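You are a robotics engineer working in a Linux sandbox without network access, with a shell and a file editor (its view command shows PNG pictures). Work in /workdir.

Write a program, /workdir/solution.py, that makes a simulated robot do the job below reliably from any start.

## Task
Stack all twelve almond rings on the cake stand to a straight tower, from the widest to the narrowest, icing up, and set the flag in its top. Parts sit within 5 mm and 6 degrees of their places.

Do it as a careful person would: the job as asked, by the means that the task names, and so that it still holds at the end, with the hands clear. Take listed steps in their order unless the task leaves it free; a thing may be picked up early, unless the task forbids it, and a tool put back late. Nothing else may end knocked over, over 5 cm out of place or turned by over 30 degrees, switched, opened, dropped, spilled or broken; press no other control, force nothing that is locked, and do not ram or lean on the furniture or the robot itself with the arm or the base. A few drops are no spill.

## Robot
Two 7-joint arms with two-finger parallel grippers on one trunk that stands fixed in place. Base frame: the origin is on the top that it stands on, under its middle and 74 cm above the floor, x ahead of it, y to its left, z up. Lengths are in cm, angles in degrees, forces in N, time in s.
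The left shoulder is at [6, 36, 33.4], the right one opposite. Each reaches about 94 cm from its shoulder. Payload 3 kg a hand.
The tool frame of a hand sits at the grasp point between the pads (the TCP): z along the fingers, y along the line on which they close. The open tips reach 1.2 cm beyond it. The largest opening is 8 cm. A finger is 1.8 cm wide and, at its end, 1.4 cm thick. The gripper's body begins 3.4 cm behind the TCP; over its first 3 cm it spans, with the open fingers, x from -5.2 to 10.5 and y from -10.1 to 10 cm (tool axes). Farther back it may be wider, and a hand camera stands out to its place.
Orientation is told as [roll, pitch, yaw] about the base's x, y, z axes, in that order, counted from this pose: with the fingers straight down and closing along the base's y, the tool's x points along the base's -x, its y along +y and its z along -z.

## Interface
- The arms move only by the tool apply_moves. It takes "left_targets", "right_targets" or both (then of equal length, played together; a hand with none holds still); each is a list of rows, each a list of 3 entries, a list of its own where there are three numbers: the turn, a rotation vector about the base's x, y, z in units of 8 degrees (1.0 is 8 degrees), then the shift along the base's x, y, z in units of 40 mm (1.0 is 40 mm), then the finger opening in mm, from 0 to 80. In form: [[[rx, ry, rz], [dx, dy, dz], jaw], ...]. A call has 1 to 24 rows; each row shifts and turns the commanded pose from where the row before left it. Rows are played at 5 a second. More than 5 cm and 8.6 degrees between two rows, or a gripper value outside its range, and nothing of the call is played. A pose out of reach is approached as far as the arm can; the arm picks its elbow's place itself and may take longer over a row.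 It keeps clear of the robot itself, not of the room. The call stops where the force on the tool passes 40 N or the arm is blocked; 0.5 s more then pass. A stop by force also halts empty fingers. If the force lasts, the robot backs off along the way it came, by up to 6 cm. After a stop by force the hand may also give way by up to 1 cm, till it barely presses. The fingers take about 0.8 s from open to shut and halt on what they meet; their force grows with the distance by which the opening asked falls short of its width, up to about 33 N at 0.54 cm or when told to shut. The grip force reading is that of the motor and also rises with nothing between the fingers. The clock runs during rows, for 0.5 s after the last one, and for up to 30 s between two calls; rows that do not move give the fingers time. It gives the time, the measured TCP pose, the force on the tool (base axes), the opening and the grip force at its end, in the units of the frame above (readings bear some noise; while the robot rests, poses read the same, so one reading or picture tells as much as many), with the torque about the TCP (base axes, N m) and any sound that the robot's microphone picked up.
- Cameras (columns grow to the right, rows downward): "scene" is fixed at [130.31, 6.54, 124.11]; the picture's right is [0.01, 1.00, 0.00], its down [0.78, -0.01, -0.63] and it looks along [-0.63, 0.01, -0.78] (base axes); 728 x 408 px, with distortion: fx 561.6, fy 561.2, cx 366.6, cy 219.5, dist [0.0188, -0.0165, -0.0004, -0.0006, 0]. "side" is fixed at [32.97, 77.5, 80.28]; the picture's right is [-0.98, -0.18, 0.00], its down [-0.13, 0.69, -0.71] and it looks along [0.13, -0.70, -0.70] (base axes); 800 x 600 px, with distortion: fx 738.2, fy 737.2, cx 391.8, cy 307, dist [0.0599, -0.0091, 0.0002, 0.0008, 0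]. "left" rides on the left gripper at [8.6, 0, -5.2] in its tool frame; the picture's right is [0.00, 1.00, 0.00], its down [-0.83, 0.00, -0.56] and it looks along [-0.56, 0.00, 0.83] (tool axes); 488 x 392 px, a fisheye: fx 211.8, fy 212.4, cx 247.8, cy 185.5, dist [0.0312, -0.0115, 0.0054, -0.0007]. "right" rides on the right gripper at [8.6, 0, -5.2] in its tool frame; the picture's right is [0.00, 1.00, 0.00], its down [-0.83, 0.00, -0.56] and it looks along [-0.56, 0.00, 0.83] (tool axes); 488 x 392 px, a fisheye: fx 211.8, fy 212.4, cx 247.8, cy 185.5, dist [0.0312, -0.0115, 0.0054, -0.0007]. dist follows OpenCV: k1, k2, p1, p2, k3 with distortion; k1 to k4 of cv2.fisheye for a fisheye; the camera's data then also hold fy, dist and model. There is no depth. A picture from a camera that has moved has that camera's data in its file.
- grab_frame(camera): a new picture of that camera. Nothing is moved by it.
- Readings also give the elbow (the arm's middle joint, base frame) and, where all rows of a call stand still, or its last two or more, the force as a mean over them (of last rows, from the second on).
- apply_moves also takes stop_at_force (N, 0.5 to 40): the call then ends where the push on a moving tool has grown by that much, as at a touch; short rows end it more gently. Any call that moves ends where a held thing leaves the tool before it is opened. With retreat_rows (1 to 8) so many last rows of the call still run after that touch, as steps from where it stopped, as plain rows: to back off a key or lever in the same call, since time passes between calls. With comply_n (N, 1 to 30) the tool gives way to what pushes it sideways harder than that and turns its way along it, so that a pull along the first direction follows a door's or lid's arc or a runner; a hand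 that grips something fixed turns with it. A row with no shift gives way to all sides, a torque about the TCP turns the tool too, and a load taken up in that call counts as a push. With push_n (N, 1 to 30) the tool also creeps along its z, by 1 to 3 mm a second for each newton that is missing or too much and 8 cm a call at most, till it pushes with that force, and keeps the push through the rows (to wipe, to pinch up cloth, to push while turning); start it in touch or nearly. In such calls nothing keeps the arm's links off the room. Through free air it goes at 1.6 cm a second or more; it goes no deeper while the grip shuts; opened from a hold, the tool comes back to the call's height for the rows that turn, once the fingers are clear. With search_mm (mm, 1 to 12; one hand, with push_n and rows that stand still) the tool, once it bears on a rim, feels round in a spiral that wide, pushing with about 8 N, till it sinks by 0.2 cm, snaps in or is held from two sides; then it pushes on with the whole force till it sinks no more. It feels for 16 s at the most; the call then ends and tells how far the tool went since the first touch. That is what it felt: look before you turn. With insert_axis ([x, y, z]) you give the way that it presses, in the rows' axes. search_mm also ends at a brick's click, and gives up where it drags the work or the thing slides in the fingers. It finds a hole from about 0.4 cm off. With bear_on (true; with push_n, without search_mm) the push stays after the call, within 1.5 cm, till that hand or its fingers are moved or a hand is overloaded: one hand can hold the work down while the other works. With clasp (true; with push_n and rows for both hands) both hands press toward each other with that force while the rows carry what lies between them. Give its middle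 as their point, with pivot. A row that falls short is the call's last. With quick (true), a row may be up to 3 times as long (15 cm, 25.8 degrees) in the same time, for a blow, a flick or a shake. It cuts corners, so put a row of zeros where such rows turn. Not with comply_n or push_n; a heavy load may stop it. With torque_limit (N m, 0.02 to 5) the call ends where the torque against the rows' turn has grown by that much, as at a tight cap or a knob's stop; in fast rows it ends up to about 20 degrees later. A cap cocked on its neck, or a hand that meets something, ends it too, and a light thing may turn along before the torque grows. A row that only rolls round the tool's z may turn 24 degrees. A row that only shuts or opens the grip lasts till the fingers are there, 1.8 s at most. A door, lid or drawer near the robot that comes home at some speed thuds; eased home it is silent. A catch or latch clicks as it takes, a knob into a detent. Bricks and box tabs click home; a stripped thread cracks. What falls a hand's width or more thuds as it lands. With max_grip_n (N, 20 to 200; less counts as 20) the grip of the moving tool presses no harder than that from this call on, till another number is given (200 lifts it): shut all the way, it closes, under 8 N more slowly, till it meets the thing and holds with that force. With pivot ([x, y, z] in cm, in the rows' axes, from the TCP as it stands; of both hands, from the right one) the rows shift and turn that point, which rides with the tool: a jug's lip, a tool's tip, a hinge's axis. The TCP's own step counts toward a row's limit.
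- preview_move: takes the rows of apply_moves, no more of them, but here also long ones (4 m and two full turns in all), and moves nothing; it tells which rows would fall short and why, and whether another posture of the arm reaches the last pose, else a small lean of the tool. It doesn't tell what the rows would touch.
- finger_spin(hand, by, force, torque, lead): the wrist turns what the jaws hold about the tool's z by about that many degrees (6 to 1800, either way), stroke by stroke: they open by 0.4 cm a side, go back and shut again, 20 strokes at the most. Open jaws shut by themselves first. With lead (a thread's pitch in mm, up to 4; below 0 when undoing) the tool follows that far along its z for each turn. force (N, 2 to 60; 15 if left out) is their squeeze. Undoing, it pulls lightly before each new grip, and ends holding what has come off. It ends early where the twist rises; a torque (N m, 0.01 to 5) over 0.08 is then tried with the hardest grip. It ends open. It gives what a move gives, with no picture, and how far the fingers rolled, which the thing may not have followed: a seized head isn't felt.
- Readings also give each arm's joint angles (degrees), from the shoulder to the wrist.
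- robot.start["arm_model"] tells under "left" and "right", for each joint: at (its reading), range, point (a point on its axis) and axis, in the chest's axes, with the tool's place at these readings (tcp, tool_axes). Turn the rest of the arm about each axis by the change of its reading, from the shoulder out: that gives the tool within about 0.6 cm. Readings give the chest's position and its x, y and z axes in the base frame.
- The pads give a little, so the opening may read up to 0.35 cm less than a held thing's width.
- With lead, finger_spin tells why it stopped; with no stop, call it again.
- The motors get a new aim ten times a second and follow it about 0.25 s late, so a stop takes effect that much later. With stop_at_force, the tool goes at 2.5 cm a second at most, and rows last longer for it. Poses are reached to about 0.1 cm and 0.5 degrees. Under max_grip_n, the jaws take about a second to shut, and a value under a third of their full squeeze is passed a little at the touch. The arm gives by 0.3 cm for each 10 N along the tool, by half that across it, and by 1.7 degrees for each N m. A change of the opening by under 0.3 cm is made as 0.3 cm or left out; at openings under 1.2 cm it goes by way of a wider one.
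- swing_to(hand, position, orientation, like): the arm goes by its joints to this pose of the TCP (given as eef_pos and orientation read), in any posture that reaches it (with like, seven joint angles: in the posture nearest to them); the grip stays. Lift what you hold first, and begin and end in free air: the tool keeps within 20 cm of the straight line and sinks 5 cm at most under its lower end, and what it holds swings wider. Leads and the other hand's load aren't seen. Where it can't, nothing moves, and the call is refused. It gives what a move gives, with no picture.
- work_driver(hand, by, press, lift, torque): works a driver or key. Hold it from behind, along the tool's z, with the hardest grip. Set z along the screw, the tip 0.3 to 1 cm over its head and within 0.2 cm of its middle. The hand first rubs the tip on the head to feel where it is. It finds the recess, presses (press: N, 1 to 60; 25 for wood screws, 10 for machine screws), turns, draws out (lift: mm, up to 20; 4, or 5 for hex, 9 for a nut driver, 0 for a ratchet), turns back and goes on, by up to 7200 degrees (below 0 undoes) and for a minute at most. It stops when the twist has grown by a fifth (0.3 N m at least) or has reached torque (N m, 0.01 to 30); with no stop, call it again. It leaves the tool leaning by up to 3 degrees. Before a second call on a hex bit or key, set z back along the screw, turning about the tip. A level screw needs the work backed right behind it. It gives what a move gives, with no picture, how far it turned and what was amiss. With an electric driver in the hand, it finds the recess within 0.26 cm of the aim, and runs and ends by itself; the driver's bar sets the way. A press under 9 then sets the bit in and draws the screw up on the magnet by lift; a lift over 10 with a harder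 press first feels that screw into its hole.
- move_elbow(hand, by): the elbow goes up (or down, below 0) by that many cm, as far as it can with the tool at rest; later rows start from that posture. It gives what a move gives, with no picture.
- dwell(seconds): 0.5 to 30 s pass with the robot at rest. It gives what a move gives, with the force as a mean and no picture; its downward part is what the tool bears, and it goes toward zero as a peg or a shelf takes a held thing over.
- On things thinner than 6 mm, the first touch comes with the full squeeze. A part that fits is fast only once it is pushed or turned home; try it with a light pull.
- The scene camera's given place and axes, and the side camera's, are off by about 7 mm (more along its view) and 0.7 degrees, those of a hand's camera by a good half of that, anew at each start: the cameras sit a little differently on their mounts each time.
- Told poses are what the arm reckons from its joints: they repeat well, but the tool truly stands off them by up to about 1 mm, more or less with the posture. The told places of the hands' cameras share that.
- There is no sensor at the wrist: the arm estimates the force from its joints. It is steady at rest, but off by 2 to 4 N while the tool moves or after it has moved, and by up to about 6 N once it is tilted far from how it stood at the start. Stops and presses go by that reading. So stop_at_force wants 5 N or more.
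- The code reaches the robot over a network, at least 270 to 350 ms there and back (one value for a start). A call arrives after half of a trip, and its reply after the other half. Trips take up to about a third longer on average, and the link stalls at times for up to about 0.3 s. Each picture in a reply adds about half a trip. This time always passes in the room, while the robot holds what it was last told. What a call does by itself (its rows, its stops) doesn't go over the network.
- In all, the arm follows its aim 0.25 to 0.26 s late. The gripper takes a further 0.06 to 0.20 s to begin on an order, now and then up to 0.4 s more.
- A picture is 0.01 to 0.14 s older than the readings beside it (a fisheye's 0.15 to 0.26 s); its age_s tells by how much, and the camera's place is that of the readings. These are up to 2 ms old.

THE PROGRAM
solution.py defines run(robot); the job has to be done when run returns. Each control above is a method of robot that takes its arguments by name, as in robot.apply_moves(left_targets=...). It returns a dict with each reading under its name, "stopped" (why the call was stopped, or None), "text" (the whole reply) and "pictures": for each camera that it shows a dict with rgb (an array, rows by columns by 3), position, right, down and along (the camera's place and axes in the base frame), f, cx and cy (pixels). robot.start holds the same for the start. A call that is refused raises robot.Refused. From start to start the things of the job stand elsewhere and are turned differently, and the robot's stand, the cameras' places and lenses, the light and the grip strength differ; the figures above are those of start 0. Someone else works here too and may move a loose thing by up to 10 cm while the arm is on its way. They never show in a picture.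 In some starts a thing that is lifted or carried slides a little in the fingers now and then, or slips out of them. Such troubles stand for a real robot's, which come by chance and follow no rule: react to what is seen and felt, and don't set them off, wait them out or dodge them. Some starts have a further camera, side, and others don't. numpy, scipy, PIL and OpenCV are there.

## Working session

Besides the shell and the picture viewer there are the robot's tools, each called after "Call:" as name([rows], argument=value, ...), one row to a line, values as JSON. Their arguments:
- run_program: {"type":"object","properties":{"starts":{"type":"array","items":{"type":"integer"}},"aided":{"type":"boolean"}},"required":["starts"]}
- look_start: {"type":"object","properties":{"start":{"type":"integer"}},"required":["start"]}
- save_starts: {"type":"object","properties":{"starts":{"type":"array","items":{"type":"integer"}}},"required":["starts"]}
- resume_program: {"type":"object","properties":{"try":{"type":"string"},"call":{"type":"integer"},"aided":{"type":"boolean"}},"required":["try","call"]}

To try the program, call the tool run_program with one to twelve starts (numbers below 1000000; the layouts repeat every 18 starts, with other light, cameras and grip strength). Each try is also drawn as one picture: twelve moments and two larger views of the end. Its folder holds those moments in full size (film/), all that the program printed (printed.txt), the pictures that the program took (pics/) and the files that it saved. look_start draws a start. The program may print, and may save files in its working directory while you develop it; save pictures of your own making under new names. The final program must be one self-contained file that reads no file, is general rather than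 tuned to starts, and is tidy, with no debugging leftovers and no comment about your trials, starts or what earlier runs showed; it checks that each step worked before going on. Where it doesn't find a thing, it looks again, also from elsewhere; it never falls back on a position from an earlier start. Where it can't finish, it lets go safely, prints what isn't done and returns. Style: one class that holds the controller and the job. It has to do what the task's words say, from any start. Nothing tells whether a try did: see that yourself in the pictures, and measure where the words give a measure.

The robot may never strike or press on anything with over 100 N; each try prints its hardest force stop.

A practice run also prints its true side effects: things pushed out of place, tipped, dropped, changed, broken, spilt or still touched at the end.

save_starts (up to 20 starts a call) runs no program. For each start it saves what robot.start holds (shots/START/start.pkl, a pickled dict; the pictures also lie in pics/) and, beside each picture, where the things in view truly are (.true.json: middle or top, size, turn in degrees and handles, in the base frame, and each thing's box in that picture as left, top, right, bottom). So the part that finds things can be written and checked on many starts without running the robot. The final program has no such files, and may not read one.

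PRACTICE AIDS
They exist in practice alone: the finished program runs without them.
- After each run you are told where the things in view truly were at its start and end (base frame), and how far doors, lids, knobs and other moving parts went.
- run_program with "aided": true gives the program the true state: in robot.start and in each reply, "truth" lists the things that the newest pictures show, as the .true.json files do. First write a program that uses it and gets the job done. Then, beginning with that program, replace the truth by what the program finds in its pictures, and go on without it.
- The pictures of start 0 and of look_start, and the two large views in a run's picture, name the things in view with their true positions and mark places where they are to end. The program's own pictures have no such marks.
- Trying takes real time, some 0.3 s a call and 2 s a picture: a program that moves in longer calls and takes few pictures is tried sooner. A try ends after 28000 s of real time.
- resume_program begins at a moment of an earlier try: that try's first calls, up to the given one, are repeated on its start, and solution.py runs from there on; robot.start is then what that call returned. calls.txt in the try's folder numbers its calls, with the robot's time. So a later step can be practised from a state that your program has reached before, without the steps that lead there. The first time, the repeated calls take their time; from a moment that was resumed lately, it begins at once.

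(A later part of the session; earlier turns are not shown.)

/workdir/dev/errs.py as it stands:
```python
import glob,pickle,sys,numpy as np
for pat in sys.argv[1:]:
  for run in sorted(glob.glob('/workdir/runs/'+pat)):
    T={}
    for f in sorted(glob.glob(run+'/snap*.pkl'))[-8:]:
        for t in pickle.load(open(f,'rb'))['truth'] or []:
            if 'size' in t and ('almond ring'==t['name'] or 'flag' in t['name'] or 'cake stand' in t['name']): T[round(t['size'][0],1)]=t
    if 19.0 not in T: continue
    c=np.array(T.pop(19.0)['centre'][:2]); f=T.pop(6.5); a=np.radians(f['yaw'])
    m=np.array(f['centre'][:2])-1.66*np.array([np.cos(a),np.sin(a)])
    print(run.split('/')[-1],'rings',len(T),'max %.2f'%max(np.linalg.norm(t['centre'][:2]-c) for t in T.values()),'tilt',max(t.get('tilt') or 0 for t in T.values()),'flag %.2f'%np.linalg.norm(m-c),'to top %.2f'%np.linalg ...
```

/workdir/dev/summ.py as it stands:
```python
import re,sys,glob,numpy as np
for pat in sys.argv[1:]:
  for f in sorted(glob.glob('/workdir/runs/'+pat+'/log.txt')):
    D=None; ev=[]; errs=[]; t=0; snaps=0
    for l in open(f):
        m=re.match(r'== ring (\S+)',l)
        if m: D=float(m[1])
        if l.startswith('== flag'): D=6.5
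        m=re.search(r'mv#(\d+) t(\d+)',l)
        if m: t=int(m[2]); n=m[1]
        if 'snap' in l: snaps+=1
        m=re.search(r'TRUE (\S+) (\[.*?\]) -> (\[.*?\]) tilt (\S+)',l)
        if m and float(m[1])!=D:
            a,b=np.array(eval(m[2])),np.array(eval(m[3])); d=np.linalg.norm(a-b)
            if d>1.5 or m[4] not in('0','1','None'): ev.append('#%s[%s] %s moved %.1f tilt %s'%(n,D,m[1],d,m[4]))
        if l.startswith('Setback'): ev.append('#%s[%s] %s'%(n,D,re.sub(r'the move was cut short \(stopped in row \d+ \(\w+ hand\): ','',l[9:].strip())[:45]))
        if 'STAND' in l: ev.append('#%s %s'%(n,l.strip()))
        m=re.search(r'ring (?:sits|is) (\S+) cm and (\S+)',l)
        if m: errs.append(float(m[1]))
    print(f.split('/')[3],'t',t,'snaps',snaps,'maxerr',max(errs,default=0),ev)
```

Call:
run_program(starts=[50,48,54,55,56,57,58,59,60,61,62,63], aided=true)

```text
start 50: the program ran to its end; ended at 555 s after 373 calls; force stops 0; side effects: none; picture: runs/070_start50/film.png
truly, at the start (base frame, cm): china cake stand middle [37.1, 6.7, 1.7], turned 45.0 degrees; almond ring middle [8.7, -14.2, 1.1], turned 39.0 degrees; almond ring middle [58.9, 34.2, 1.1], turned 92.0 degrees; almond ring middle [28.6, -15.8, 1.1], turned 113.0 degrees; almond ring middle [63.0, 15.0, 1.1], turned 166.0 degrees; almond ring middle [72.0, 26.8, 1.1], turned -157.0 degrees; almond ring middle [19.8, -3.1, 1.1], turned -136.0 degrees; almond ring middle [49.1, 23.7, 1.1], turned -83.0 degrees; almond ring middle [16.9, -27.4, 1.1], turned -62.0 degrees; almond ring middle [8.7, -14.2, 1.1], turned -25.0 degrees; almond ring middle [58.9, 34.2, 1.1], turned 28.0 degrees; almond ring middle [28.6, -15.8, 1.1], turned 49.0 degrees; almond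 ring middle [63.0, 15.0, 1.1], turned 102.0 degrees; marzipan top with flag middle [53.9, 15.6, 4.2], turned 65.0 degrees; almond ring tray middle [60.3, 24.4, 0.7], turned 55.0 degrees
truly, at the end (base frame, cm): china cake stand middle [37.1, 6.7, 1.7], turned 45.0 degrees; almond ring middle [37.1, 6.7, 4.1], turned 86.0 degrees; almond ring middle [37.0, 6.7, 5.4], turned 60.0 degrees; almond ring middle [37.1, 6.7, 6.7], turned 135.0 degrees; almond ring middle [37.1, 6.7, 8.0], turned 142.0 degrees; almond ring middle [37.1, 6.7, 9.3], turned 164.0 degrees; almond ring middle [37.1, 6.7, 10.5], turned -108.0 degrees; almond ring middle [37.1, 6.7, 11.8], turned -115.0 degrees; almond ring middle [37.1, 6.6, 13.1], turned -48.0 degrees; almond ring middle [37.1, 6.7, 14.4], turned 12.0 degrees; almond ring middle [37.1, 6.7, 15.7], turned -10.0 degrees; almond ring middle [37.1, 6.7, 17.0], turned 76.0 degrees; almond ring middle [37.2, 6.7, 18.3], turned 85.0 degrees; marzipan top with flag middle [38.3, 7.8, 21.8], turned 45.0 degrees; almond ring sheet middle [18.2, -15.0, 0.4], turned 39.0 degrees
Setback: the move was cut short (out of reach).
Setback: the move was cut short (out of reach).
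Setback: the move was cut short (out of reach).
The flag is 25.02 cm and 0.7 degrees off its place.
The flag is 0.16 cm and 2.3 degrees off its place.
The tower stands and the flag is set.

start 48: the program ran to its end; ended at 497 s after 306 calls; force stops 0; side effects: none; picture: runs/070_start48/film.png
truly, at the start (base frame, cm): china cake stand middle [36.0, -12.7, 1.7], turned 129.0 degrees; almond ring middle [60.3, -39.9, 1.1], turned 130.0 degrees; almond ring middle [9.6, 11.9, 1.1], turned 175.0 degrees; almond ring middle [61.6, -20.0, 1.1], turned -156.0 degrees; almond ring middle [29.2, 13.4, 1.1], turned -111.0 degrees; almond ring middle [18.7, 23.9, 1.1], turned -74.0 degrees; almond ring middle [49.0, -29.0, 1.1], turned -45.0 degrees; almond ring middle [18.8, 0.8, 1.1], turned 0.0 degrees; almond ring middle [72.1, -29.9, 1.1], turned 127.0 degrees; almond ring middle [60.3, -39.9, 1.1], turned 66.0 degrees; almond ring middle [9.6, 11.9, 1.1], turned 111.0 degrees; almond ring middle [61.6, -20.0, 1.1], turned 140.0 degrees; almond ring middle [29.2, 13.4, 1.1], turned -175.0 degrees; marzipan top with flag middle [27.4, 4.5, 4.2], turned 148.0 degrees; almond ring sheet middle [60.9, -30.4, 0.4], turned 130.0 degrees
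truly, at the end (base frame, cm): china cake stand middle [36.0, -12.7, 1.7], turned 129.0 degrees; almond ring middle [36.0, -12.7, 4.1], turned 57.0 degrees; almond ring middle [36.0, -12.7, 5.4], turned 130.0 degrees; almond ring middle [36.1, -12.7, 6.7], turned -130.0 degrees; almond ring middle [36.0, -12.7, 8.0], turned -128.0 degrees; almond ring middle [36.0, -12.7, 9.3], turned 145.0 degrees; almond ring middle [36.0, -12.8, 10.5], turned -23.0 degrees; almond ring middle [35.9, -12.7, 11.8], turned -9.0 degrees; almond ring middle [36.0, -12.7, 13.1], turned 168.0 degrees; almond ring middle [36.0, -12.7, 14.4], turned 106.0 degrees; almond ring middle [35.9, -12.7, 15.7], turned 60.0 degrees; almond ring middle [36.0, -12.7, 17.0], turned 159.0 degrees; almond ring middle [35.9, -12.7, 18.3], turned 110.0 degrees; marzipan top with flag middle [35.2, -11.2, 21.8], turned 118.0 degrees; almond ring sheet middle [60.9, -30.4, 0.4], turned 130.0 degrees
The flag is 25.06 cm and 1.4 degrees off its place.
The flag is 0.16 cm and 1.3 degrees off its place.
The tower stands and the flag is set.

start 54: the program ran to its end; ended at 525 s after 337 calls; force stops 0; side effects: none; picture: runs/070_start54/film.png
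truly, at the start (base frame, cm): china cake stand middle [38.6, 6.0, 1.7], turned 133.0 degrees; almond ring middle [12.3, -18.0, 1.1], turned 49.0 degrees; almond ring middle [58.7, 38.1, 1.1], turned 86.0 degrees; almond ring middle [32.2, -16.2, 1.1], turned 123.0 degrees; almond ring middle [60.7, 18.5, 1.1], turned 160.0 degrees; almond ring middle [70.9, 29.3, 1.1], turned -163.0 degrees; almond ring middle [21.4, -5.2, 1.1], turned -126.0 degrees; almond ring middle [47.9, 28.7, 1.1], turned -89.0 degrees; almond ring middle [22.6, -29.6, 1.1], turned -52.0 degrees; almond ring middle [12.3, -18.0, 1.1], turned -15.0 degrees; almond ring middle [58.7, 38.1, 1.1], turned 22.0 degrees; almond ring middle [32.2, -16.2, 1.1], turned 59.0 degrees; almond ring middle [60.7, 18.5, 1.1], turned 96.0 degrees; marzipan top with flag middle [51.7, 20.2, 4.2], turned 59.0 degrees; almond ring tray middle [59.1, 28.2, 0.7], turned 49.0 degrees
truly, at the end (base frame, cm): china cake stand middle [38.6, 6.0, 1.7], turned 133.0 degrees; almond ring middle [38.6, 5.9, 4.1], turned 101.0 degrees; almond ring middle [38.6, 5.9, 5.4], turned 46.0 degrees; almond ring middle [38.6, 5.9, 6.7], turned 136.0 degrees; almond ring middle [38.5, 5.9, 8.0], turned 142.0 degrees; almond ring middle [38.6, 5.9, 9.3], turned 154.0 degrees; almond ring middle [38.6, 5.9, 10.5], turned -107.0 degrees; almond ring middle [38.5, 5.9, 11.8], turned -116.0 degrees; almond ring middle [38.6, 5.9, 13.1], turned -5.0 degrees; almond ring middle [38.6, 5.8, 14.4], turned 33.0 degrees; almond ring middle [38.5, 5.9, 15.7], turned -20.0 degrees; almond ring middle [38.5, 5.8, 17.0], turned 77.0 degrees; almond ring middle [38.5, 5.9, 18.3], turned 70.0 degrees; marzipan top with flag middle [39.8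, 7.1, 21.8], turned 44.0 degrees; almond ring sheet middle [21.7, -17.2, 0.4], turned 49.0 degrees
The flag is 24.95 cm and 0.5 degrees off its place.
The flag is 0.05 cm and 1.0 degrees off its place.
The tower stands and the flag is set.

start 55: the program ran to its end; ended at 538 s after 330 calls; force stops 0; side effects: none; picture: runs/070_start55/film.png
truly, at the start (base frame, cm): china cake stand middle [37.1, 6.7, 1.7], turned 45.0 degrees; almond ring middle [9.5, -14.3, 1.1], turned 46.0 degrees; almond ring middle [59.5, 33.7, 1.1], turned 79.0 degrees; almond ring middle [29.4, -13.6, 1.1], turned 120.0 degrees; almond ring middle [59.2, 14.1, 1.1], turned 153.0 degrees; almond ring middle [70.6, 23.5, 1.1], turned -170.0 degrees; almond ring middle [19.2, -2.0, 1.1], turned -129.0 degrees; almond ring middle [47.6, 25.8, 1.1], turned -96.0 degrees; almond ring middle [19.1, -26.5, 1.1], turned -55.0 degrees; almond ring middle [9.5, -14.3, 1.1], turned -18.0 degrees; almond ring middle [59.5, 33.7, 1.1], turned 15.0 degrees; almond ring middle [29.4, -13.6, 1.1], turned 56.0 degrees; almond ring middle [59.2, 14.1, 1.1], turned 89.0 degrees; marzipan top with flag middle [50.4, 16.8, 4.2], turned 52.0 degrees; almond ring tray middle [58.7, 23.9, 0.7], turned 42.0 degrees
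truly, at the end (base frame, cm): china cake stand middle [37.1, 6.7, 1.7], turned 45.0 degrees; almond ring middle [37.2, 6.8, 4.1], turned 101.0 degrees; almond ring middle [37.2, 6.7, 5.4], turned 69.0 degrees; almond ring middle [37.2, 6.7, 6.7], turned 150.0 degrees; almond ring middle [37.2, 6.7, 8.0], turned 131.0 degrees; almond ring middle [37.2, 6.8, 9.3], turned 148.0 degrees; almond ring middle [37.2, 6.8, 10.5], turned -89.0 degrees; almond ring middle [37.2, 6.8, 11.8], turned -128.0 degrees; almond ring middle [37.2, 6.6, 13.1], turned -19.0 degrees; almond ring middle [37.2, 6.7, 14.4], turned 17.0 degrees; almond ring middle [37.2, 6.7, 15.7], turned -25.0 degrees; almond ring middle [37.1, 6.7, 17.0], turned 76.0 degrees; almond ring middle [37.1, 6.7, 18.3], turned 130.0 degrees; marzipan top with flag middle [38.4, 7.9, 21.8], turned 43.0 degrees; almond ring sheet middle [19.0, -14.1, 0.4], turned 46.0 degrees; almond ring tray middle [58.7, 23.9, 0.7], turned 42.0 degrees
The flag is 23.11 cm and 0.5 degrees off its place.
The flag is 0.15 cm and 0.6 degrees off its place.
The tower stands and the flag is set.

start 56: the program ran to its end; ended at 596 s after 363 calls; force stops 0; side effects: none; picture: runs/070_start56/film.png
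truly, at the start (base frame, cm): china cake stand middle [37.8, 6.5, 1.7], turned 43.0 degrees; almond ring middle [10.5, -18.1, 1.1], turned 52.0 degrees; almond ring middle [61.8, 35.1, 1.1], turned 79.0 degrees; almond ring middle [30.2, -15.4, 1.1], turned 126.0 degrees; almond ring middle [61.4, 15.4, 1.1], turned 153.0 degrees; almond ring middle [72.9, 24.8, 1.1], turned -170.0 degrees; almond ring middle [18.9, -4.9, 1.1], turned -123.0 degrees; almond ring middle [49.9, 27.1, 1.1], turned -96.0 degrees; almond ring middle [21.3, -29.2, 1.1], turned -49.0 degrees; almond ring middle [10.5, -18.1, 1.1], turned -12.0 degrees; almond ring middle [61.8, 35.1, 1.1], turned 15.0 degrees; almond ring middle [30.2, -15.4, 1.1], turned 62.0 degrees; almond ring middle [61.4, 15.4, 1.1], turned 89.0 degrees; marzipan top with flag middle [52.7, 18.1, 4.2], turned 52.0 degrees; almond ring tray middle [61.0, 25.2, 0.7], turned 42.0 degrees
truly, at the end (base frame, cm): china cake stand middle [37.8, 6.5, 1.7], turned 43.0 degrees; almond ring middle [37.8, 6.5, 4.1], turned 105.0 degrees; almond ring middle [37.9, 6.5, 5.4], turned 37.0 degrees; almond ring middle [37.9, 6.5, 6.7], turned 154.0 degrees; almond ring middle [37.8, 6.5, 8.0], turned 135.0 degrees; almond ring middle [37.8, 6.5, 9.3], turned 150.0 degrees; almond ring middle [37.8, 6.5, 10.5], turned -79.0 degrees; almond ring middle [37.8, 6.5, 11.8], turned -118.0 degrees; almond ring middle [37.8, 6.4, 13.1], turned -18.0 degrees; almond ring middle [37.9, 6.5, 14.4], turned 30.0 degrees; almond ring middle [37.8, 6.4, 15.7], turned -30.0 degrees; almond ring middle [37.8, 6.6, 17.0], turned 92.0 degrees; almond ring middle [37.8, 6.6, 18.3], turned 70.0 degrees; marzipan top with flag middle [39.2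, 7.3, 21.8], turned 29.0 degrees; almond ring sheet middle [19.9, -16.9, 0.4], turned 52.0 degrees
Setback: the move was cut short (stopped in row 4 (left hand): the force on the tool changed by as much as was asked; the commanded pose now lies on t
The flag is 24.63 cm and 0.6 degrees off its place.
The flag is 0.19 cm and 0.4 degrees off its place.
The tower stands and the flag is set.

start 57: the program ran to its end; ended at 514 s after 323 calls; force stops 0; side effects: none; picture: runs/070_start57/film.png
truly, at the start (base frame, cm): china cake stand middle [37.1, 6.7, 1.7], turned 45.0 degrees; almond ring middle [9.3, -14.8, 1.1], turned 48.0 degrees; almond ring middle [60.9, 35.9, 1.1], turned 75.0 degrees; almond ring middle [29.2, -13.4, 1.1], turned 122.0 degrees; almond ring middle [59.1, 16.3, 1.1], turned 149.0 degrees; almond ring middle [71.1, 24.9, 1.1], turned -174.0 degrees; almond ring middle [18.6, -2.2, 1.1], turned -127.0 degrees; almond ring middle [48.4, 28.8, 1.1], turned -100.0 degrees; almond ring middle [19.4, -24.9, 1.1], turned 165.0 degrees; almond ring middle [9.3, -14.8, 1.1], turned -16.0 degrees; almond ring middle [60.9, 35.9, 1.1], turned 11.0 degrees; almond ring middle [29.2, -13.4, 1.1], turned 58.0 degrees; almond ring middle [59.1, 16.3, 1.1], turned 85.0 degrees; marzipan top with flag middle [50.5, 19.7, 4.2], turned 48.0 degrees; almond ring tray middle [59.3, 26.1, 0.7], turned 38.0 degrees
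truly, at the end (base frame, cm): china cake stand middle [37.1, 6.7, 1.7], turned 45.0 degrees; almond ring middle [37.2, 6.7, 4.1], turned 1.0 degrees; almond ring middle [37.2, 6.7, 5.4], turned 42.0 degrees; almond ring middle [37.1, 6.7, 6.7], turned 139.0 degrees; almond ring middle [37.1, 6.7, 8.0], turned 128.0 degrees; almond ring middle [37.1, 6.7, 9.3], turned 150.0 degrees; almond ring middle [37.1, 6.7, 10.5], turned -92.0 degrees; almond ring middle [37.1, 6.7, 11.8], turned -133.0 degrees; almond ring middle [37.2, 6.7, 13.1], turned 176.0 degrees; almond ring middle [37.2, 6.7, 14.4], turned 32.0 degrees; almond ring middle [37.2, 6.6, 15.7], turned -29.0 degrees; almond ring middle [37.2, 6.6, 17.0], turned 82.0 degrees; almond ring middle [37.2, 6.8, 18.3], turned 52.0 degrees; marzipan top with flag middle [38.6, 7.5, 21.8], turned 29.0 degrees; almond ring sheet middle [18.8, -14.2, 0.4], turned 48.0 degrees; almond ring tray middle [59.3, 26.1, 0.7], turned 38.0 degrees
The flag is 24.39 cm and 0.6 degrees off its place.
The flag is 0.07 cm and 0.3 degrees off its place.
The tower stands and the flag is set.

start 58: the program ran to its end; ended at 537 s after 347 calls; force stops 0; side effects: none; picture: runs/070_start58/film.png
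truly, at the start (base frame, cm): china cake stand middle [37.9, 6.4, 1.7], turned 50.0 degrees; almond ring middle [8.6, -15.4, 1.1], turned 48.0 degrees; almond ring middle [60.0, 36.7, 1.1], turned 81.0 degrees; almond ring middle [28.5, -13.9, 1.1], turned 122.0 degrees; almond ring middle [60.4, 17.1, 1.1], turned 155.0 degrees; almond ring middle [71.5, 27.0, 1.1], turned -168.0 degrees; almond ring middle [17.8, -2.7, 1.1], turned -127.0 degrees; almond ring middle [48.4, 28.3, 1.1], turned -94.0 degrees; almond ring middle [18.8, -29.2, 1.1], turned 118.0 degrees; almond ring middle [8.6, -15.4, 1.1], turned -16.0 degrees; almond ring middle [60.0, 36.7, 1.1], turned 17.0 degrees; almond ring middle [28.5, -13.9, 1.1], turned 58.0 degrees; almond ring middle [60.4, 17.1, 1.1], turned 91.0 degrees; marzipan top with flag middle [51.6, 19.5, 4.2], turned 54.0 degrees; almond ring tray middle [59.6, 26.9, 0.7], turned 44.0 degrees
truly, at the end (base frame, cm): china cake stand middle [37.9, 6.4, 1.7], turned 50.0 degrees; almond ring middle [37.9, 6.4, 4.1], turned 10.0 degrees; almond ring middle [37.9, 6.4, 5.4], turned 37.0 degrees; almond ring middle [37.9, 6.4, 6.7], turned 139.0 degrees; almond ring middle [37.9, 6.4, 8.0], turned 125.0 degrees; almond ring middle [37.9, 6.4, 9.3], turned 155.0 degrees; almond ring middle [38.0, 6.4, 10.5], turned -89.0 degrees; almond ring middle [37.8, 6.3, 11.8], turned -123.0 degrees; almond ring middle [37.9, 6.3, 13.1], turned 145.0 degrees; almond ring middle [37.9, 6.4, 14.4], turned 23.0 degrees; almond ring middle [37.9, 6.4, 15.7], turned -15.0 degrees; almond ring middle [37.9, 6.3, 17.0], turned 82.0 degrees; almond ring middle [37.9, 6.3, 18.3], turned 75.0 degrees; marzipan top with flag middle [39.3,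 7.1, 21.8], turned 30.0 degrees; almond ring sheet middle [18.0, -14.8, 0.4], turned 48.0 degrees
truly, parts that move: pink cake box left inner wall turns from 90 (shut) to 0 (open) degrees: 0 at the start, 0 to 0 on the way, 0 at the end; pink cake box left front ear turns from 90 (shut) to 0 (open) degrees: -0 at the start, -0 to -0 on the way, -0 at the end
Setback: the move was cut short (stopped in row 4 (left hand): the held thing left the tool; the commanded pose is now the measured one).
The flag is 24.60 cm and 0.8 degrees off its place.
The flag is 0.11 cm and 0.6 degrees off its place.
The tower stands and the flag is set.

start 59: the program ran to its end; ended at 235 s after 138 calls; force stops 0; side effects: none; picture: runs/070_start59/film.png
truly, at the start (base frame, cm): china cake stand middle [36.3, 5.8, 1.7], turned 46.0 degrees; almond ring middle [10.1, -17.7, 1.1], turned 46.0 degrees; almond ring middle [57.8, 37.4, 1.1], turned 87.0 degrees; almond ring middle [30.0, -16.9, 1.1], turned 120.0 degrees; almond ring middle [60.4, 17.9, 1.1], turned 161.0 degrees; almond ring middle [70.3, 28.9, 1.1], turned -162.0 degrees; almond ring middle [19.7, -5.4, 1.1], turned -129.0 degrees; almond ring middle [47.3, 27.7, 1.1], turned -88.0 degrees; almond ring middle [19.8, -29.8, 1.1], turned -55.0 degrees; almond ring middle [10.1, -17.7, 1.1], turned -18.0 degrees; almond ring middle [57.8, 37.4, 1.1], turned 23.0 degrees; almond ring middle [30.0, -16.9, 1.1], turned 56.0 degrees; almond ring middle [60.4, 17.9, 1.1], turned 97.0 degrees; marzipan top with flag middle [51.3, 19.3, 4.2], turned 60.0 degrees; almond ring tray middle [58.5, 27.5, 0.7], turned 50.0 degrees
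truly, at the end (base frame, cm): china cake stand middle [36.3, 5.8, 1.7], turned 46.0 degrees; almond ring middle [36.3, 5.8, 4.1], turned 139.0 degrees; almond ring middle [36.2, 5.9, 5.4], turned 43.0 degrees; almond ring middle [36.3, 5.8, 6.7], turned 137.0 degrees; almond ring middle [60.4, 17.9, 1.1], turned 161.0 degrees; almond ring middle [70.3, 28.9, 1.1], turned -162.0 degrees; almond ring middle [19.7, -5.4, 1.1], turned -129.0 degrees; almond ring middle [47.3, 27.7, 1.1], turned -88.0 degrees; almond ring middle [19.8, -29.8, 1.1], turned -55.0 degrees; almond ring middle [9.9, -18.2, 1.1], turned -18.0 degrees; almond ring middle [58.2, 37.5, 1.1], turned 24.0 degrees; almond ring middle [30.5, -16.9, 1.1], turned 57.0 degrees; almond ring middle [60.4, 17.9, 1.1], turned 97.0 degrees; marzipan top with flag middle [51.3, 19.3, 4.2], turned 60.0 degrees; almond ring sheet middle [19.5, -17.4, 0.4], turned 46.0 degrees; almond ring tray middle [58.5, 27.5, 0.7], turned 50.0 degrees
Setback: no clear pose is in reach.
Setback: no clear pose is in reach.
Setback: no clear pose is in reach.
Setback: no clear pose is in reach.
Setback: no clear pose is in reach.
Setback: no clear pose is in reach.
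Setback: no clear pose is in reach.
Setback: no clear pose is in reach.
Not done: 9 rings aren't stacked, and the flag isn't set.

start 60: the program ran to its end; ended at 520 s after 343 calls; force stops 0; side effects: none; picture: runs/070_start60/film.png
truly, at the start (base frame, cm): china cake stand middle [37.1, 6.7, 1.7], turned 45.0 degrees; almond ring middle [8.9, -15.1, 1.1], turned 47.0 degrees; almond ring middle [57.5, 37.3, 1.1], turned 90.0 degrees; almond ring middle [28.8, -13.8, 1.1], turned 121.0 degrees; almond ring middle [61.1, 18.0, 1.1], turned 164.0 degrees; almond ring middle [70.4, 29.5, 1.1], turned -159.0 degrees; almond ring middle [17.0, -2.4, 1.1], turned 62.0 degrees; almond ring middle [47.4, 27.1, 1.1], turned -85.0 degrees; almond ring middle [18.8, -27.0, 1.1], turned -54.0 degrees; almond ring middle [8.9, -15.1, 1.1], turned -17.0 degrees; almond ring middle [57.5, 37.3, 1.1], turned 26.0 degrees; almond ring middle [28.8, -13.8, 1.1], turned 57.0 degrees; almond ring middle [61.1, 18.0, 1.1], turned 100.0 degrees; marzipan top with flag middle [51.9, 18.9, 4.2], turned 63.0 degrees; almond ring tray middle [58.7, 27.5, 0.7], turned 53.0 degrees
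truly, at the end (base frame, cm): china cake stand middle [37.1, 6.7, 1.7], turned 45.0 degrees; almond ring middle [37.1, 6.7, 4.1], turned 103.0 degrees; almond ring middle [37.1, 6.8, 5.4], turned 43.0 degrees; almond ring middle [37.1, 6.7, 6.7], turned 141.0 degrees; almond ring middle [37.2, 6.7, 8.0], turned 141.0 degrees; almond ring middle [37.2, 6.7, 9.3], turned 159.0 degrees; almond ring middle [37.1, 6.7, 10.5], turned 114.0 degrees; almond ring middle [37.1, 6.7, 11.8], turned -117.0 degrees; almond ring middle [37.2, 6.7, 13.1], turned -17.0 degrees; almond ring middle [37.2, 6.7, 14.4], turned 26.0 degrees; almond ring middle [37.1, 6.7, 15.7], turned -22.0 degrees; almond ring middle [37.1, 6.7, 17.0], turned 82.0 degrees; almond ring middle [37.1, 6.7, 18.3], turned 140.0 degrees; marzipan top with flag middle [38.3, 7.8, 21.8], turned 43.0 degrees; almond ring sheet middle [18.3, -14.6, 0.4], turned 47.0 degrees
Setback: the move was cut short (stopped in row 7 (left hand): the held thing left the tool; the commanded pose is now the measured one).
The flag is 24.98 cm and 1.3 degrees off its place.
The flag is 0.13 cm and 1.4 degrees off its place.
The tower stands and the flag is set.

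start 61: the program ran to its end; ended at 491 s after 303 calls; force stops 0; side effects: none; picture: runs/070_start61/film.png
truly, at the start (base frame, cm): china cake stand middle [38.4, 6.0, 1.7], turned 48.0 degrees; almond ring middle [9.2, -13.2, 1.1], turned 45.0 degrees; almond ring middle [58.7, 35.3, 1.1], turned 90.0 degrees; almond ring middle [29.1, -12.9, 1.1], turned 119.0 degrees; almond ring middle [62.0, 15.9, 1.1], turned 164.0 degrees; almond ring middle [71.5, 27.3, 1.1], turned -159.0 degrees; almond ring middle [19.2, -1.1, 1.1], turned -130.0 degrees; almond ring middle [48.5, 25.3, 1.1], turned -85.0 degrees; almond ring middle [18.1, -28.1, 1.1], turned -19.0 degrees; almond ring middle [9.2, -13.2, 1.1], turned -19.0 degrees; almond ring middle [58.7, 35.3, 1.1], turned 26.0 degrees; almond ring middle [29.1, -12.9, 1.1], turned 55.0 degrees; almond ring middle [62.0, 15.9, 1.1], turned 100.0 degrees; marzipan top with flag middle [52.9, 17.0, 4.2], turned 63.0 degrees; almond ring tray middle [59.8, 25.5, 0.7], turned 53.0 degrees; almond ring sheet middle [18.7, -13.1, 0.4], turned 45.0 degrees
truly, at the end (base frame, cm): china cake stand middle [38.4, 6.0, 1.7], turned 48.0 degrees; almond ring middle [38.4, 6.0, 4.1], turned 109.0 degrees; almond ring middle [38.4, 5.9, 5.4], turned 42.0 degrees; almond ring middle [38.4, 5.9, 6.7], turned 145.0 degrees; almond ring middle [38.3, 5.9, 8.0], turned 147.0 degrees; almond ring middle [38.3, 5.9, 9.3], turned 162.0 degrees; almond ring middle [38.4, 5.9, 10.5], turned -67.0 degrees; almond ring middle [38.3, 5.9, 11.8], turned -117.0 degrees; almond ring middle [38.4, 5.9, 13.1], turned 13.0 degrees; almond ring middle [38.4, 6.0, 14.4], turned 42.0 degrees; almond ring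 middle [38.4, 5.9, 15.7], turned -10.0 degrees; almond ring middle [38.5, 6.0, 17.0], turned 72.0 degrees; almond ring middle [38.3, 6.0, 18.3], turned 85.0 degrees; marzipan top with flag middle [39.5, 7.1, 21.8], turned 46.0 degrees; almond ring sheet middle [18.7, -13.1, 0.4], turned 45.0 degrees
The flag is 24.30 cm and 0.7 degrees off its place.
The flag is 0.09 cm and 1.1 degrees off its place.
The tower stands and the flag is set.

start 62: the program ran to its end; ended at 498 s after 321 calls; force stops 0; side effects: none; picture: runs/070_start62/film.png
truly, at the start (base frame, cm): china cake stand middle [37.1, 6.7, 1.7], turned 45.0 degrees; almond ring middle [9.1, -16.1, 1.1], turned 51.0 degrees; almond ring middle [63.4, 34.4, 1.1], turned 69.0 degrees; almond ring middle [28.9, -13.7, 1.1], turned 125.0 degrees; almond ring middle [59.8, 15.1, 1.1], turned 143.0 degrees; almond ring middle [72.6, 22.5, 1.1], turned -180.0 degrees; almond ring middle [17.8, -3.0, 1.1], turned -124.0 degrees; almond ring middle [50.3, 28.5, 1.1], turned -106.0 degrees; almond ring middle [19.3, -24.2, 1.1], turned 148.0 degrees; almond ring middle [9.1, -16.1, 1.1], turned -13.0 degrees; almond ring middle [63.4, 34.4, 1.1], turned 5.0 degrees; almond ring middle [28.9, -13.7, 1.1], turned 61.0 degrees; almond ring middle [59.8, 15.1, 1.1], turned 79.0 degrees; marzipan top with flag middle [51.6, 19.2, 4.2], turned 42.0 degrees; almond ring tray middle [60.9, 24.8, 0.7], turned 32.0 degrees
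truly, at the end (base frame, cm): china cake stand middle [37.1, 6.7, 1.7], turned 45.0 degrees; almond ring middle [37.1, 6.7, 4.1], turned 169.0 degrees; almond ring middle [37.1, 6.7, 5.4], turned 46.0 degrees; almond ring middle [37.1, 6.7, 6.7], turned 141.0 degrees; almond ring middle [37.2, 6.7, 8.0], turned 118.0 degrees; almond ring middle [37.2, 6.7, 9.3], turned 150.0 degrees; almond ring middle [37.0, 6.8, 10.5], turned -66.0 degrees; almond ring middle [37.1, 6.7, 11.8], turned -136.0 degrees; almond ring middle [37.1, 6.6, 13.1], turned -178.0 degrees; almond ring middle [37.2, 6.7, 14.4], turned 33.0 degrees; almond ring middle [37.1, 6.7, 15.7], turned -35.0 degrees; almond ring middle [37.2, 6.6, 17.0], turned 82.0 degrees; almond ring middle [37.1, 6.8, 18.3], turned 55.0 degrees; marzipan top with flag middle [38.6, 7.5, 21.8], turned 30.0 degrees; almond ring sheet middle [18.5, -15.0, 0.4], turned 51.0 degrees
The flag is 24.75 cm and 0.6 degrees off its place.
The flag is 0.09 cm and 1.3 degrees off its place.
The tower stands and the flag is set.

start 63: the program ran to its end; ended at 547 s after 350 calls; force stops 0; side effects: none; picture: runs/070_start63/film.png
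truly, at the start (base frame, cm): china cake stand middle [38.9, 6.6, 1.7], turned 51.0 degrees; almond ring middle [11.1, -17.5, 1.1], turned 49.0 degrees; almond ring middle [59.3, 37.0, 1.1], turned 90.0 degrees; almond ring middle [30.9, -15.8, 1.1], turned 123.0 degrees; almond ring middle [62.8, 17.7, 1.1], turned 164.0 degrees; almond ring middle [72.1, 29.2, 1.1], turned -159.0 degrees; almond ring middle [20.1, -4.7, 1.1], turned -126.0 degrees; almond ring middle [49.2, 26.9, 1.1], turned -85.0 degrees; almond ring middle [23.2, -29.5, 1.1], turned -141.0 degrees; almond ring middle [11.1, -17.5, 1.1], turned -15.0 degrees; almond ring middle [59.3, 37.0, 1.1], turned 26.0 degrees; almond ring middle [30.9, -15.8, 1.1], turned 59.0 degrees; almond ring middle [62.8, 17.7, 1.1], turned 100.0 degrees; marzipan top with flag middle [53.7, 18.7, 4.2], turned 63.0 degrees; almond ring tray middle [60.4, 27.2, 0.7], turned 53.0 degrees
truly, at the end (base frame, cm): china cake stand middle [38.9, 6.6, 1.7], turned 51.0 degrees; almond ring middle [38.9, 6.6, 4.1], turned 105.0 degrees; almond ring middle [39.0, 6.6, 5.4], turned 42.0 degrees; almond ring middle [38.9, 6.6, 6.7], turned 141.0 degrees; almond ring middle [38.9, 6.6, 8.0], turned 142.0 degrees; almond ring middle [38.9, 6.6, 9.3], turned 170.0 degrees; almond ring middle [38.9, 6.6, 10.5], turned -91.0 degrees; almond ring middle [38.9, 6.5, 11.8], turned -115.0 degrees; almond ring middle [38.9, 6.6, 13.1], turned -109.0 degrees; almond ring middle [38.9, 6.5, 14.4], turned 33.0 degrees; almond ring middle [38.9, 6.6, 15.7], turned -20.0 degrees; almond ring middle [38.8, 6.6, 17.0], turned 82.0 degrees; almond ring middle [38.8, 6.7, 18.3], turned 69.0 degrees; marzipan top with flag middle [40.0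, 7.7, 21.8], turned 44.0 degrees; almond ring sheet middle [20.5, -16.8, 0.4], turned 49.0 degrees
The flag is 24.83 cm and 0.9 degrees off its place.
The flag is 0.16 cm and 0.6 degrees off its place.
The tower stands and the flag is set.
```

```bash
cd /workdir/dev; python3 errs.py '070_*'; python3 summ.py '070_start5[06]'; grep -A42 "== ring 11.6" ../runs/070_start59/log.txt | cut -c1-330 | head -48
```

```text
070_start48 rings 12 max 0.10 tilt 0 flag 0.04 to top 0.09 z 21.8 tilt 0
070_start50 rings 12 max 0.10 tilt 0 flag 0.08 to top 0.10 z 21.8 tilt 1
070_start54 rings 12 max 0.22 tilt 0 flag 0.05 to top 0.12 z 21.8 tilt 1
070_start55 rings 12 max 0.14 tilt 0 flag 0.11 to top 0.11 z 21.8 tilt 1
070_start56 rings 12 max 0.10 tilt 0 flag 0.05 to top 0.12 z 21.8 tilt 1
070_start57 rings 12 max 0.14 tilt 0 flag 0.05 to top 0.12 z 21.8 tilt 1
070_start58 rings 12 max 0.14 tilt 0 flag 0.14 to top 0.05 z 21.8 tilt 0
070_start59 rings 12 max 41.10 tilt 0 flag 18.61 to top 9.93 z 4.2 tilt 0
070_start60 rings 12 max 0.10 tilt 0 flag 0.04 to top 0.04 z 21.8 tilt 1
070_start61 rings 12 max 0.14 tilt 0 flag 0.11 to top 0.11 z 21.8 tilt 1
070_start62 rings 12 max 0.14 tilt 0 flag 0.07 to top 0.14 z 21.8 tilt 0
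070_start63 rings 12 max 0.14 tilt 0 flag 0.11 to top 0.15 z 21.8 tilt 1
070_start50 t 555 snaps 88 maxerr 0.17 ['#196[8.4] the move was cut short (out of reach).', '#208[8.4] the move was cut short (out of reach).', '#221[8.4] the move was cut short (out of reach).']
070_start56 t 595 snaps 92 maxerr 0.17 ['#85[12.4] the force on the tool changed by as much as w']
== ring 11.6
Setback: no clear pose is in reach.
      mv#102 t166 3 [31.18, 4.32, 11.49] [0.2, -0.2, -74.8] w 2.9 0.1 F [-0.4, -0.1, -0.2] q [25, 3, 26, 156, -4, 22, -21] pv 0
      mv#103 t168 5 [31.17, 4.32, 17.48] [0.2, -0.2, -74.8] w 2.9 0.0 F [-0.5, -0.3, 0.5] q [26, -9, 26, 155, 7, 33, -28] pv 0
      mv#105 t171 8 [36.25, -0.37, 16.43] [-0.2, 20.2, -90.0] w 2.9 0.1 F [-1.0, 0.6, 0.6] q [27, 12, 28, 130, -20, 58, -22] pv 1
      snap 27 ['check_tower', 'look_down_at']
    check_tower find_ring 0.54 (array([36.46,  5.72,  5.89]), np.float64(4.1))
    check_tower find_ring 0.93 (array([36.25,  5.91,  6.56]), np.float64(0.1))
    check_tower find_ring 0.64 (array([36.11,  5.7 ,  8.04]), np.float64(14.0))
The 12.4 cm ring is 0.10 cm and 0.1 degrees off its place.
== ring 11.6
Setback: no clear pose is in reach.
      mv#107 t177 3 [36.25, -0.36, 16.43] [-0.2, 20.2, -90.0] w 3.4 0.0 F [-0.9, 0.5, 0.6] q [27, 12, 28, 130, -20, 58, -22] pv 0
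      mv#108 t178 5 [36.18, -0.38, 22.42] [-0.2, 20.2, -90.0] w 3.4 0.0 F [-1.0, 0.5, 0.0] q [26, 5, 29, 128, -15, 66, -27] pv 0
      mv#110 t181 5 [36.22, -0.31, 16.46] [-0.2, 20.2, -90.0] w 3.4 0.1 F [-1.1, -0.1, 1.6] q [26, 12, 28, 130, -20, 58, -22] pv 1
      snap 28 ['check_tower', 'look_down_at']
    check_tower find_ring 0.55 (array([36.26,  6.16,  5.82]), np.float64(4.8))
    check_tower find_ring 0.91 (array([36.23,  5.88,  6.5 ]), np.float64(0.2))
    check_tower find_ring 0.65 (array([36.46,  5.76,  8.14]), np.float64(14.9))
The 12.4 cm ring is 0.16 cm and 0.2 degrees off its place.
== ring 11.6
Setback: no clear pose is in reach.
      mv#112 t185 3 [36.2, -0.34, 16.47] [-0.2, 20.2, -90.0] w 3.9 0.0 F [-1.3, -0.2, 1.7] q [26, 12, 28, 130, -20, 58, -22] pv 0
      mv#113 t187 5 [36.21, -0.29, 22.45] [-0.2, 20.2, -90.0] w 3.9 0.1 F [-1.1, 0.3, 1.3] q [26, 5, 29, 128, -15, 66, -27] pv 0
      mv#115 t189 5 [36.21, -0.36, 16.47] [-0.1, 20.2, -90.0] w 3.9 0.1 F [-2.4, -0.3, 2.5] q [26, 12, 28, 130, -20, 58, -22] pv 1
      snap 29 ['check_tower', 'look_down_at']
    check_tower find_ring 0.55 (array([36.43,  5.67,  5.84]), np.float64(4.6))
    check_tower find_ring 0.93 (array([36.24,  5.89,  6.53]), np.float64(0.1))
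    check_tower find_ring 0.65 (array([36.14,  5.66,  8.19]), np.float64(16.2))
The 12.4 cm ring is 0.14 cm and 0.1 degrees off its place.
== ring 11.6
Setback: no clear pose is in reach.
      mv#117 t194 3 [36.2, -0.35, 16.47] [-0.2, 20.2, -90.0] w 4.4 0.2 F [-2.3, -0.3, 2.6] q [26, 12, 28, 130, -20, 58, -22] pv 0
      mv#118 t196 5 [36.2, -0.32, 22.45] [-0.2, 20.2, -90.0] w 4.4 0.1 F [-1.2, 0.4, 2.0] q [26, 5, 29, 128, -15, 66, -27] pv 0
      mv#120 t199 11 [31.37, 1.86, 16.47] [-0.2, 20.2, -140.0] w 4.4 0.0 F [-0.5, -1.5, 0.6] q [27, -1, 31, 148, -30, 41, -57] pv 1
      snap 30 ['check_tower', 'look_down_at']
    check_tower find_ring 0.53 (array([36.51,  5.83,  5.83]), np.float64(4.2))
    check_tower find_ring 0.93 (array([36.23,  5.91,  6.51]), np.float64(0.0))
    check_tower find_ring 0.65 (array([36.09,  5.7 ,  8.02]), np.float64(14.0))
The 12.4 cm ring is 0.14 cm and 0.0 degrees off its place.
== ring 11.6
Setback: no clear pose is in reach.
      mv#122 t204 3 [31.37, 1.85, 16.48] [-0.2, 20.2, -140.0] w 4.9 0.1 F [-0.4, -1.5, 0.5] q [27, -1, 31, 148, -30, 41, -57] pv 0
      mv#123 t206 5 [31.35, 1.85, 22.45] [-0.2, 20.2, -140.0] w 4.9 0.0 F [-0.8, 1.1, 1.1] q [29, -11, 30, 147, -20, 48, -67] pv 0
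      mv#125 t210 11 [36.26, -0.41, 16.44] [-0.2, 20.3, -90.0] w 4.9 0.0 F [-0.8, 0.0, 1.7] q [26, 12, 28, 129, -20, 59, -22] pv 1
      snap 31 ['check_tower', 'look_down_at']
    check_tower find_ring 0.56 (array([36.48,  5.76,  5.85]), np.float64(4.4))
    check_tower find_ring 0.9 (array([36.24,  5.92,  6.53]), np.float64(0.1))
```

```bash
cd /workdir/dev; grep -B5 -A3 "^Setback" ../runs/070_start50/log.txt | cut -c1-420 | head -40
```

```text
      mv#194 t296 6 [15.28, -24.51, 3.48] [0.0, -14.0, -150.7] w 2.38 0.2 F [-3.0, -2.0, -2.4] q [57, 40, 22, 115, -1, 24, -76] pv 3
      snap 48 ['pick_ring', 'approach_ring']
    approach_ring refit_ring 0.93 (array([ 16.92, -27.48,   1.06]), np.float64(0.7))
   !! 297.1 None | heard None | clock: 297.1
      mv#196 t297 5 [15.3, -24.52, 3.35] [0.1, -13.9, -150.7] w 2.38 0.2 F [-2.9, -1.9, -2.6] q [57, 40, 22, 115, -1, 24, -76] pv 0
Setback: the move was cut short (out of reach).
      mv#197 t299 3 [15.3, -24.51, 3.34] [0.0, -13.9, -150.7] w 2.87 0.0 F [-2.9, -1.8, -2.6] q [57, 40, 22, 115, -1, 24, -76] pv 0
      mv#198 t300 4 [15.24, -24.49, 9.39] [0.0, -13.9, -150.7] w 2.87 0.1 F [-2.3, -1.3, 0.1] q [55, 33, 25, 117, 1, 29, -76] pv 0
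      mv#200 t305 16 [37.24, 0.37, 21.74] [-0.3, 20.0, -88.8] w 2.87 0.1 F [0.1, -1.3, -2.1] q [50, 5, 3, 128, -13, 64, -28] pv 1
--
      snap 50 ['pick_ring', 'approach_ring']
      seen 8.4(16.9,-27.5) 7.6(8.4,-14.6) 6.8(58.2,34.0) 6.0(28.6,-16.0) 5.2(62.5,14.6) | stand [37.1  6.6] | flag (array([53.1, 14. ,  2. ]), 64, 0.72)
      pv left hand would fall short: row 6 (row 6: the arm would meet the robot's body; short by 2.2 cm and 0.0 degrees; no clear posture reaches the last pose from here; it does with the tool turned by [-15.0, 2.0, 3.0] degrees about the base axes)
   !! 317.2 None | heard None | clock: 317.2
      mv#208 t317 6 [15.47, -24.66, 6.25] [0.1, -13.9, -149.9] w 1.78 0.1 F [-0.7, -0.7, -0.6] q [49, 39, 30, 116, -10, 27, -68] pv 2
Setback: the move was cut short (out of reach).
      mv#209 t319 3 [15.47, -24.66, 6.26] [0.0, -13.9, -149.8] w 2.27 0.0 F [-0.6, -0.9, -0.5] q [49, 39, 30, 116, -10, 27, -68] pv 0
      mv#210 t320 4 [15.47, -24.65, 12.24] [0.0, -13.9, -149.8] w 2.27 0.0 F [-0.9, 0.2, -2.4] q [46, 32, 34, 117, -7, 32, -69] pv 0
      mv#212 t325 16 [37.28, 0.24, 21.71] [0.1, 20.0, -88.3] w 2.27 0.0 F [-0.5, -0.8, 0.2] q [38, 6, 15, 128, -14, 64, -27] pv 1
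--
      snap 52 ['pick_ring', 'approach_ring']
      seen 8.4(16.9,-27.5) 7.6(8.3,-14.6) 6.8(58.2,34.0) 6.0(28.6,-16.0) 5.2(62.5,14.6) | stand [37.1  6.6] | flag (array([53.1, 14. ,  2. ]), 64, 0.72)
      pv left hand would fall short: row 6 (row 6: the arm would meet the robot's body; short by 2.2 cm and 0.0 degrees; no clear posture reaches the last pose from here; it does with the tool turned by [-15.0, 2.0, 3.0] degrees about the base axes)
   !! 338.2 None | heard None | clock: 338.2
      mv#221 t338 6 [15.72, -24.85, 6.47] [0.3, -14.1, -148.8] w 1.78 0.1 F [-1.8, 0.4, -2.0] q [46, 40, 33, 115, -15, 27, -64] pv 2
Setback: the move was cut short (out of reach).
      mv#222 t340 3 [15.68, -24.87, 6.46] [0.2, -14.0, -148.9] w 2.27 0.1 F [-2.2, 0.7, -2.2] q [46, 40, 33, 115, -15, 27, -64] pv 0
      mv#223 t342 5 [15.7, -24.83, 12.51] [0.3, -14.0, -148.9] w 2.27 0.0 F [-3.8, -0.8, -2.2] q [41, 33, 38, 117, -12, 33, -65] pv 0
      mv#225 t346 16 [37.21, 0.26, 21.73] [0.0, 20.0, -88.3] w 2.27 0.0 F [-0.3, -1.1, -1.7] q [33, 6, 20, 128, -15, 64, -27] pv 1
```

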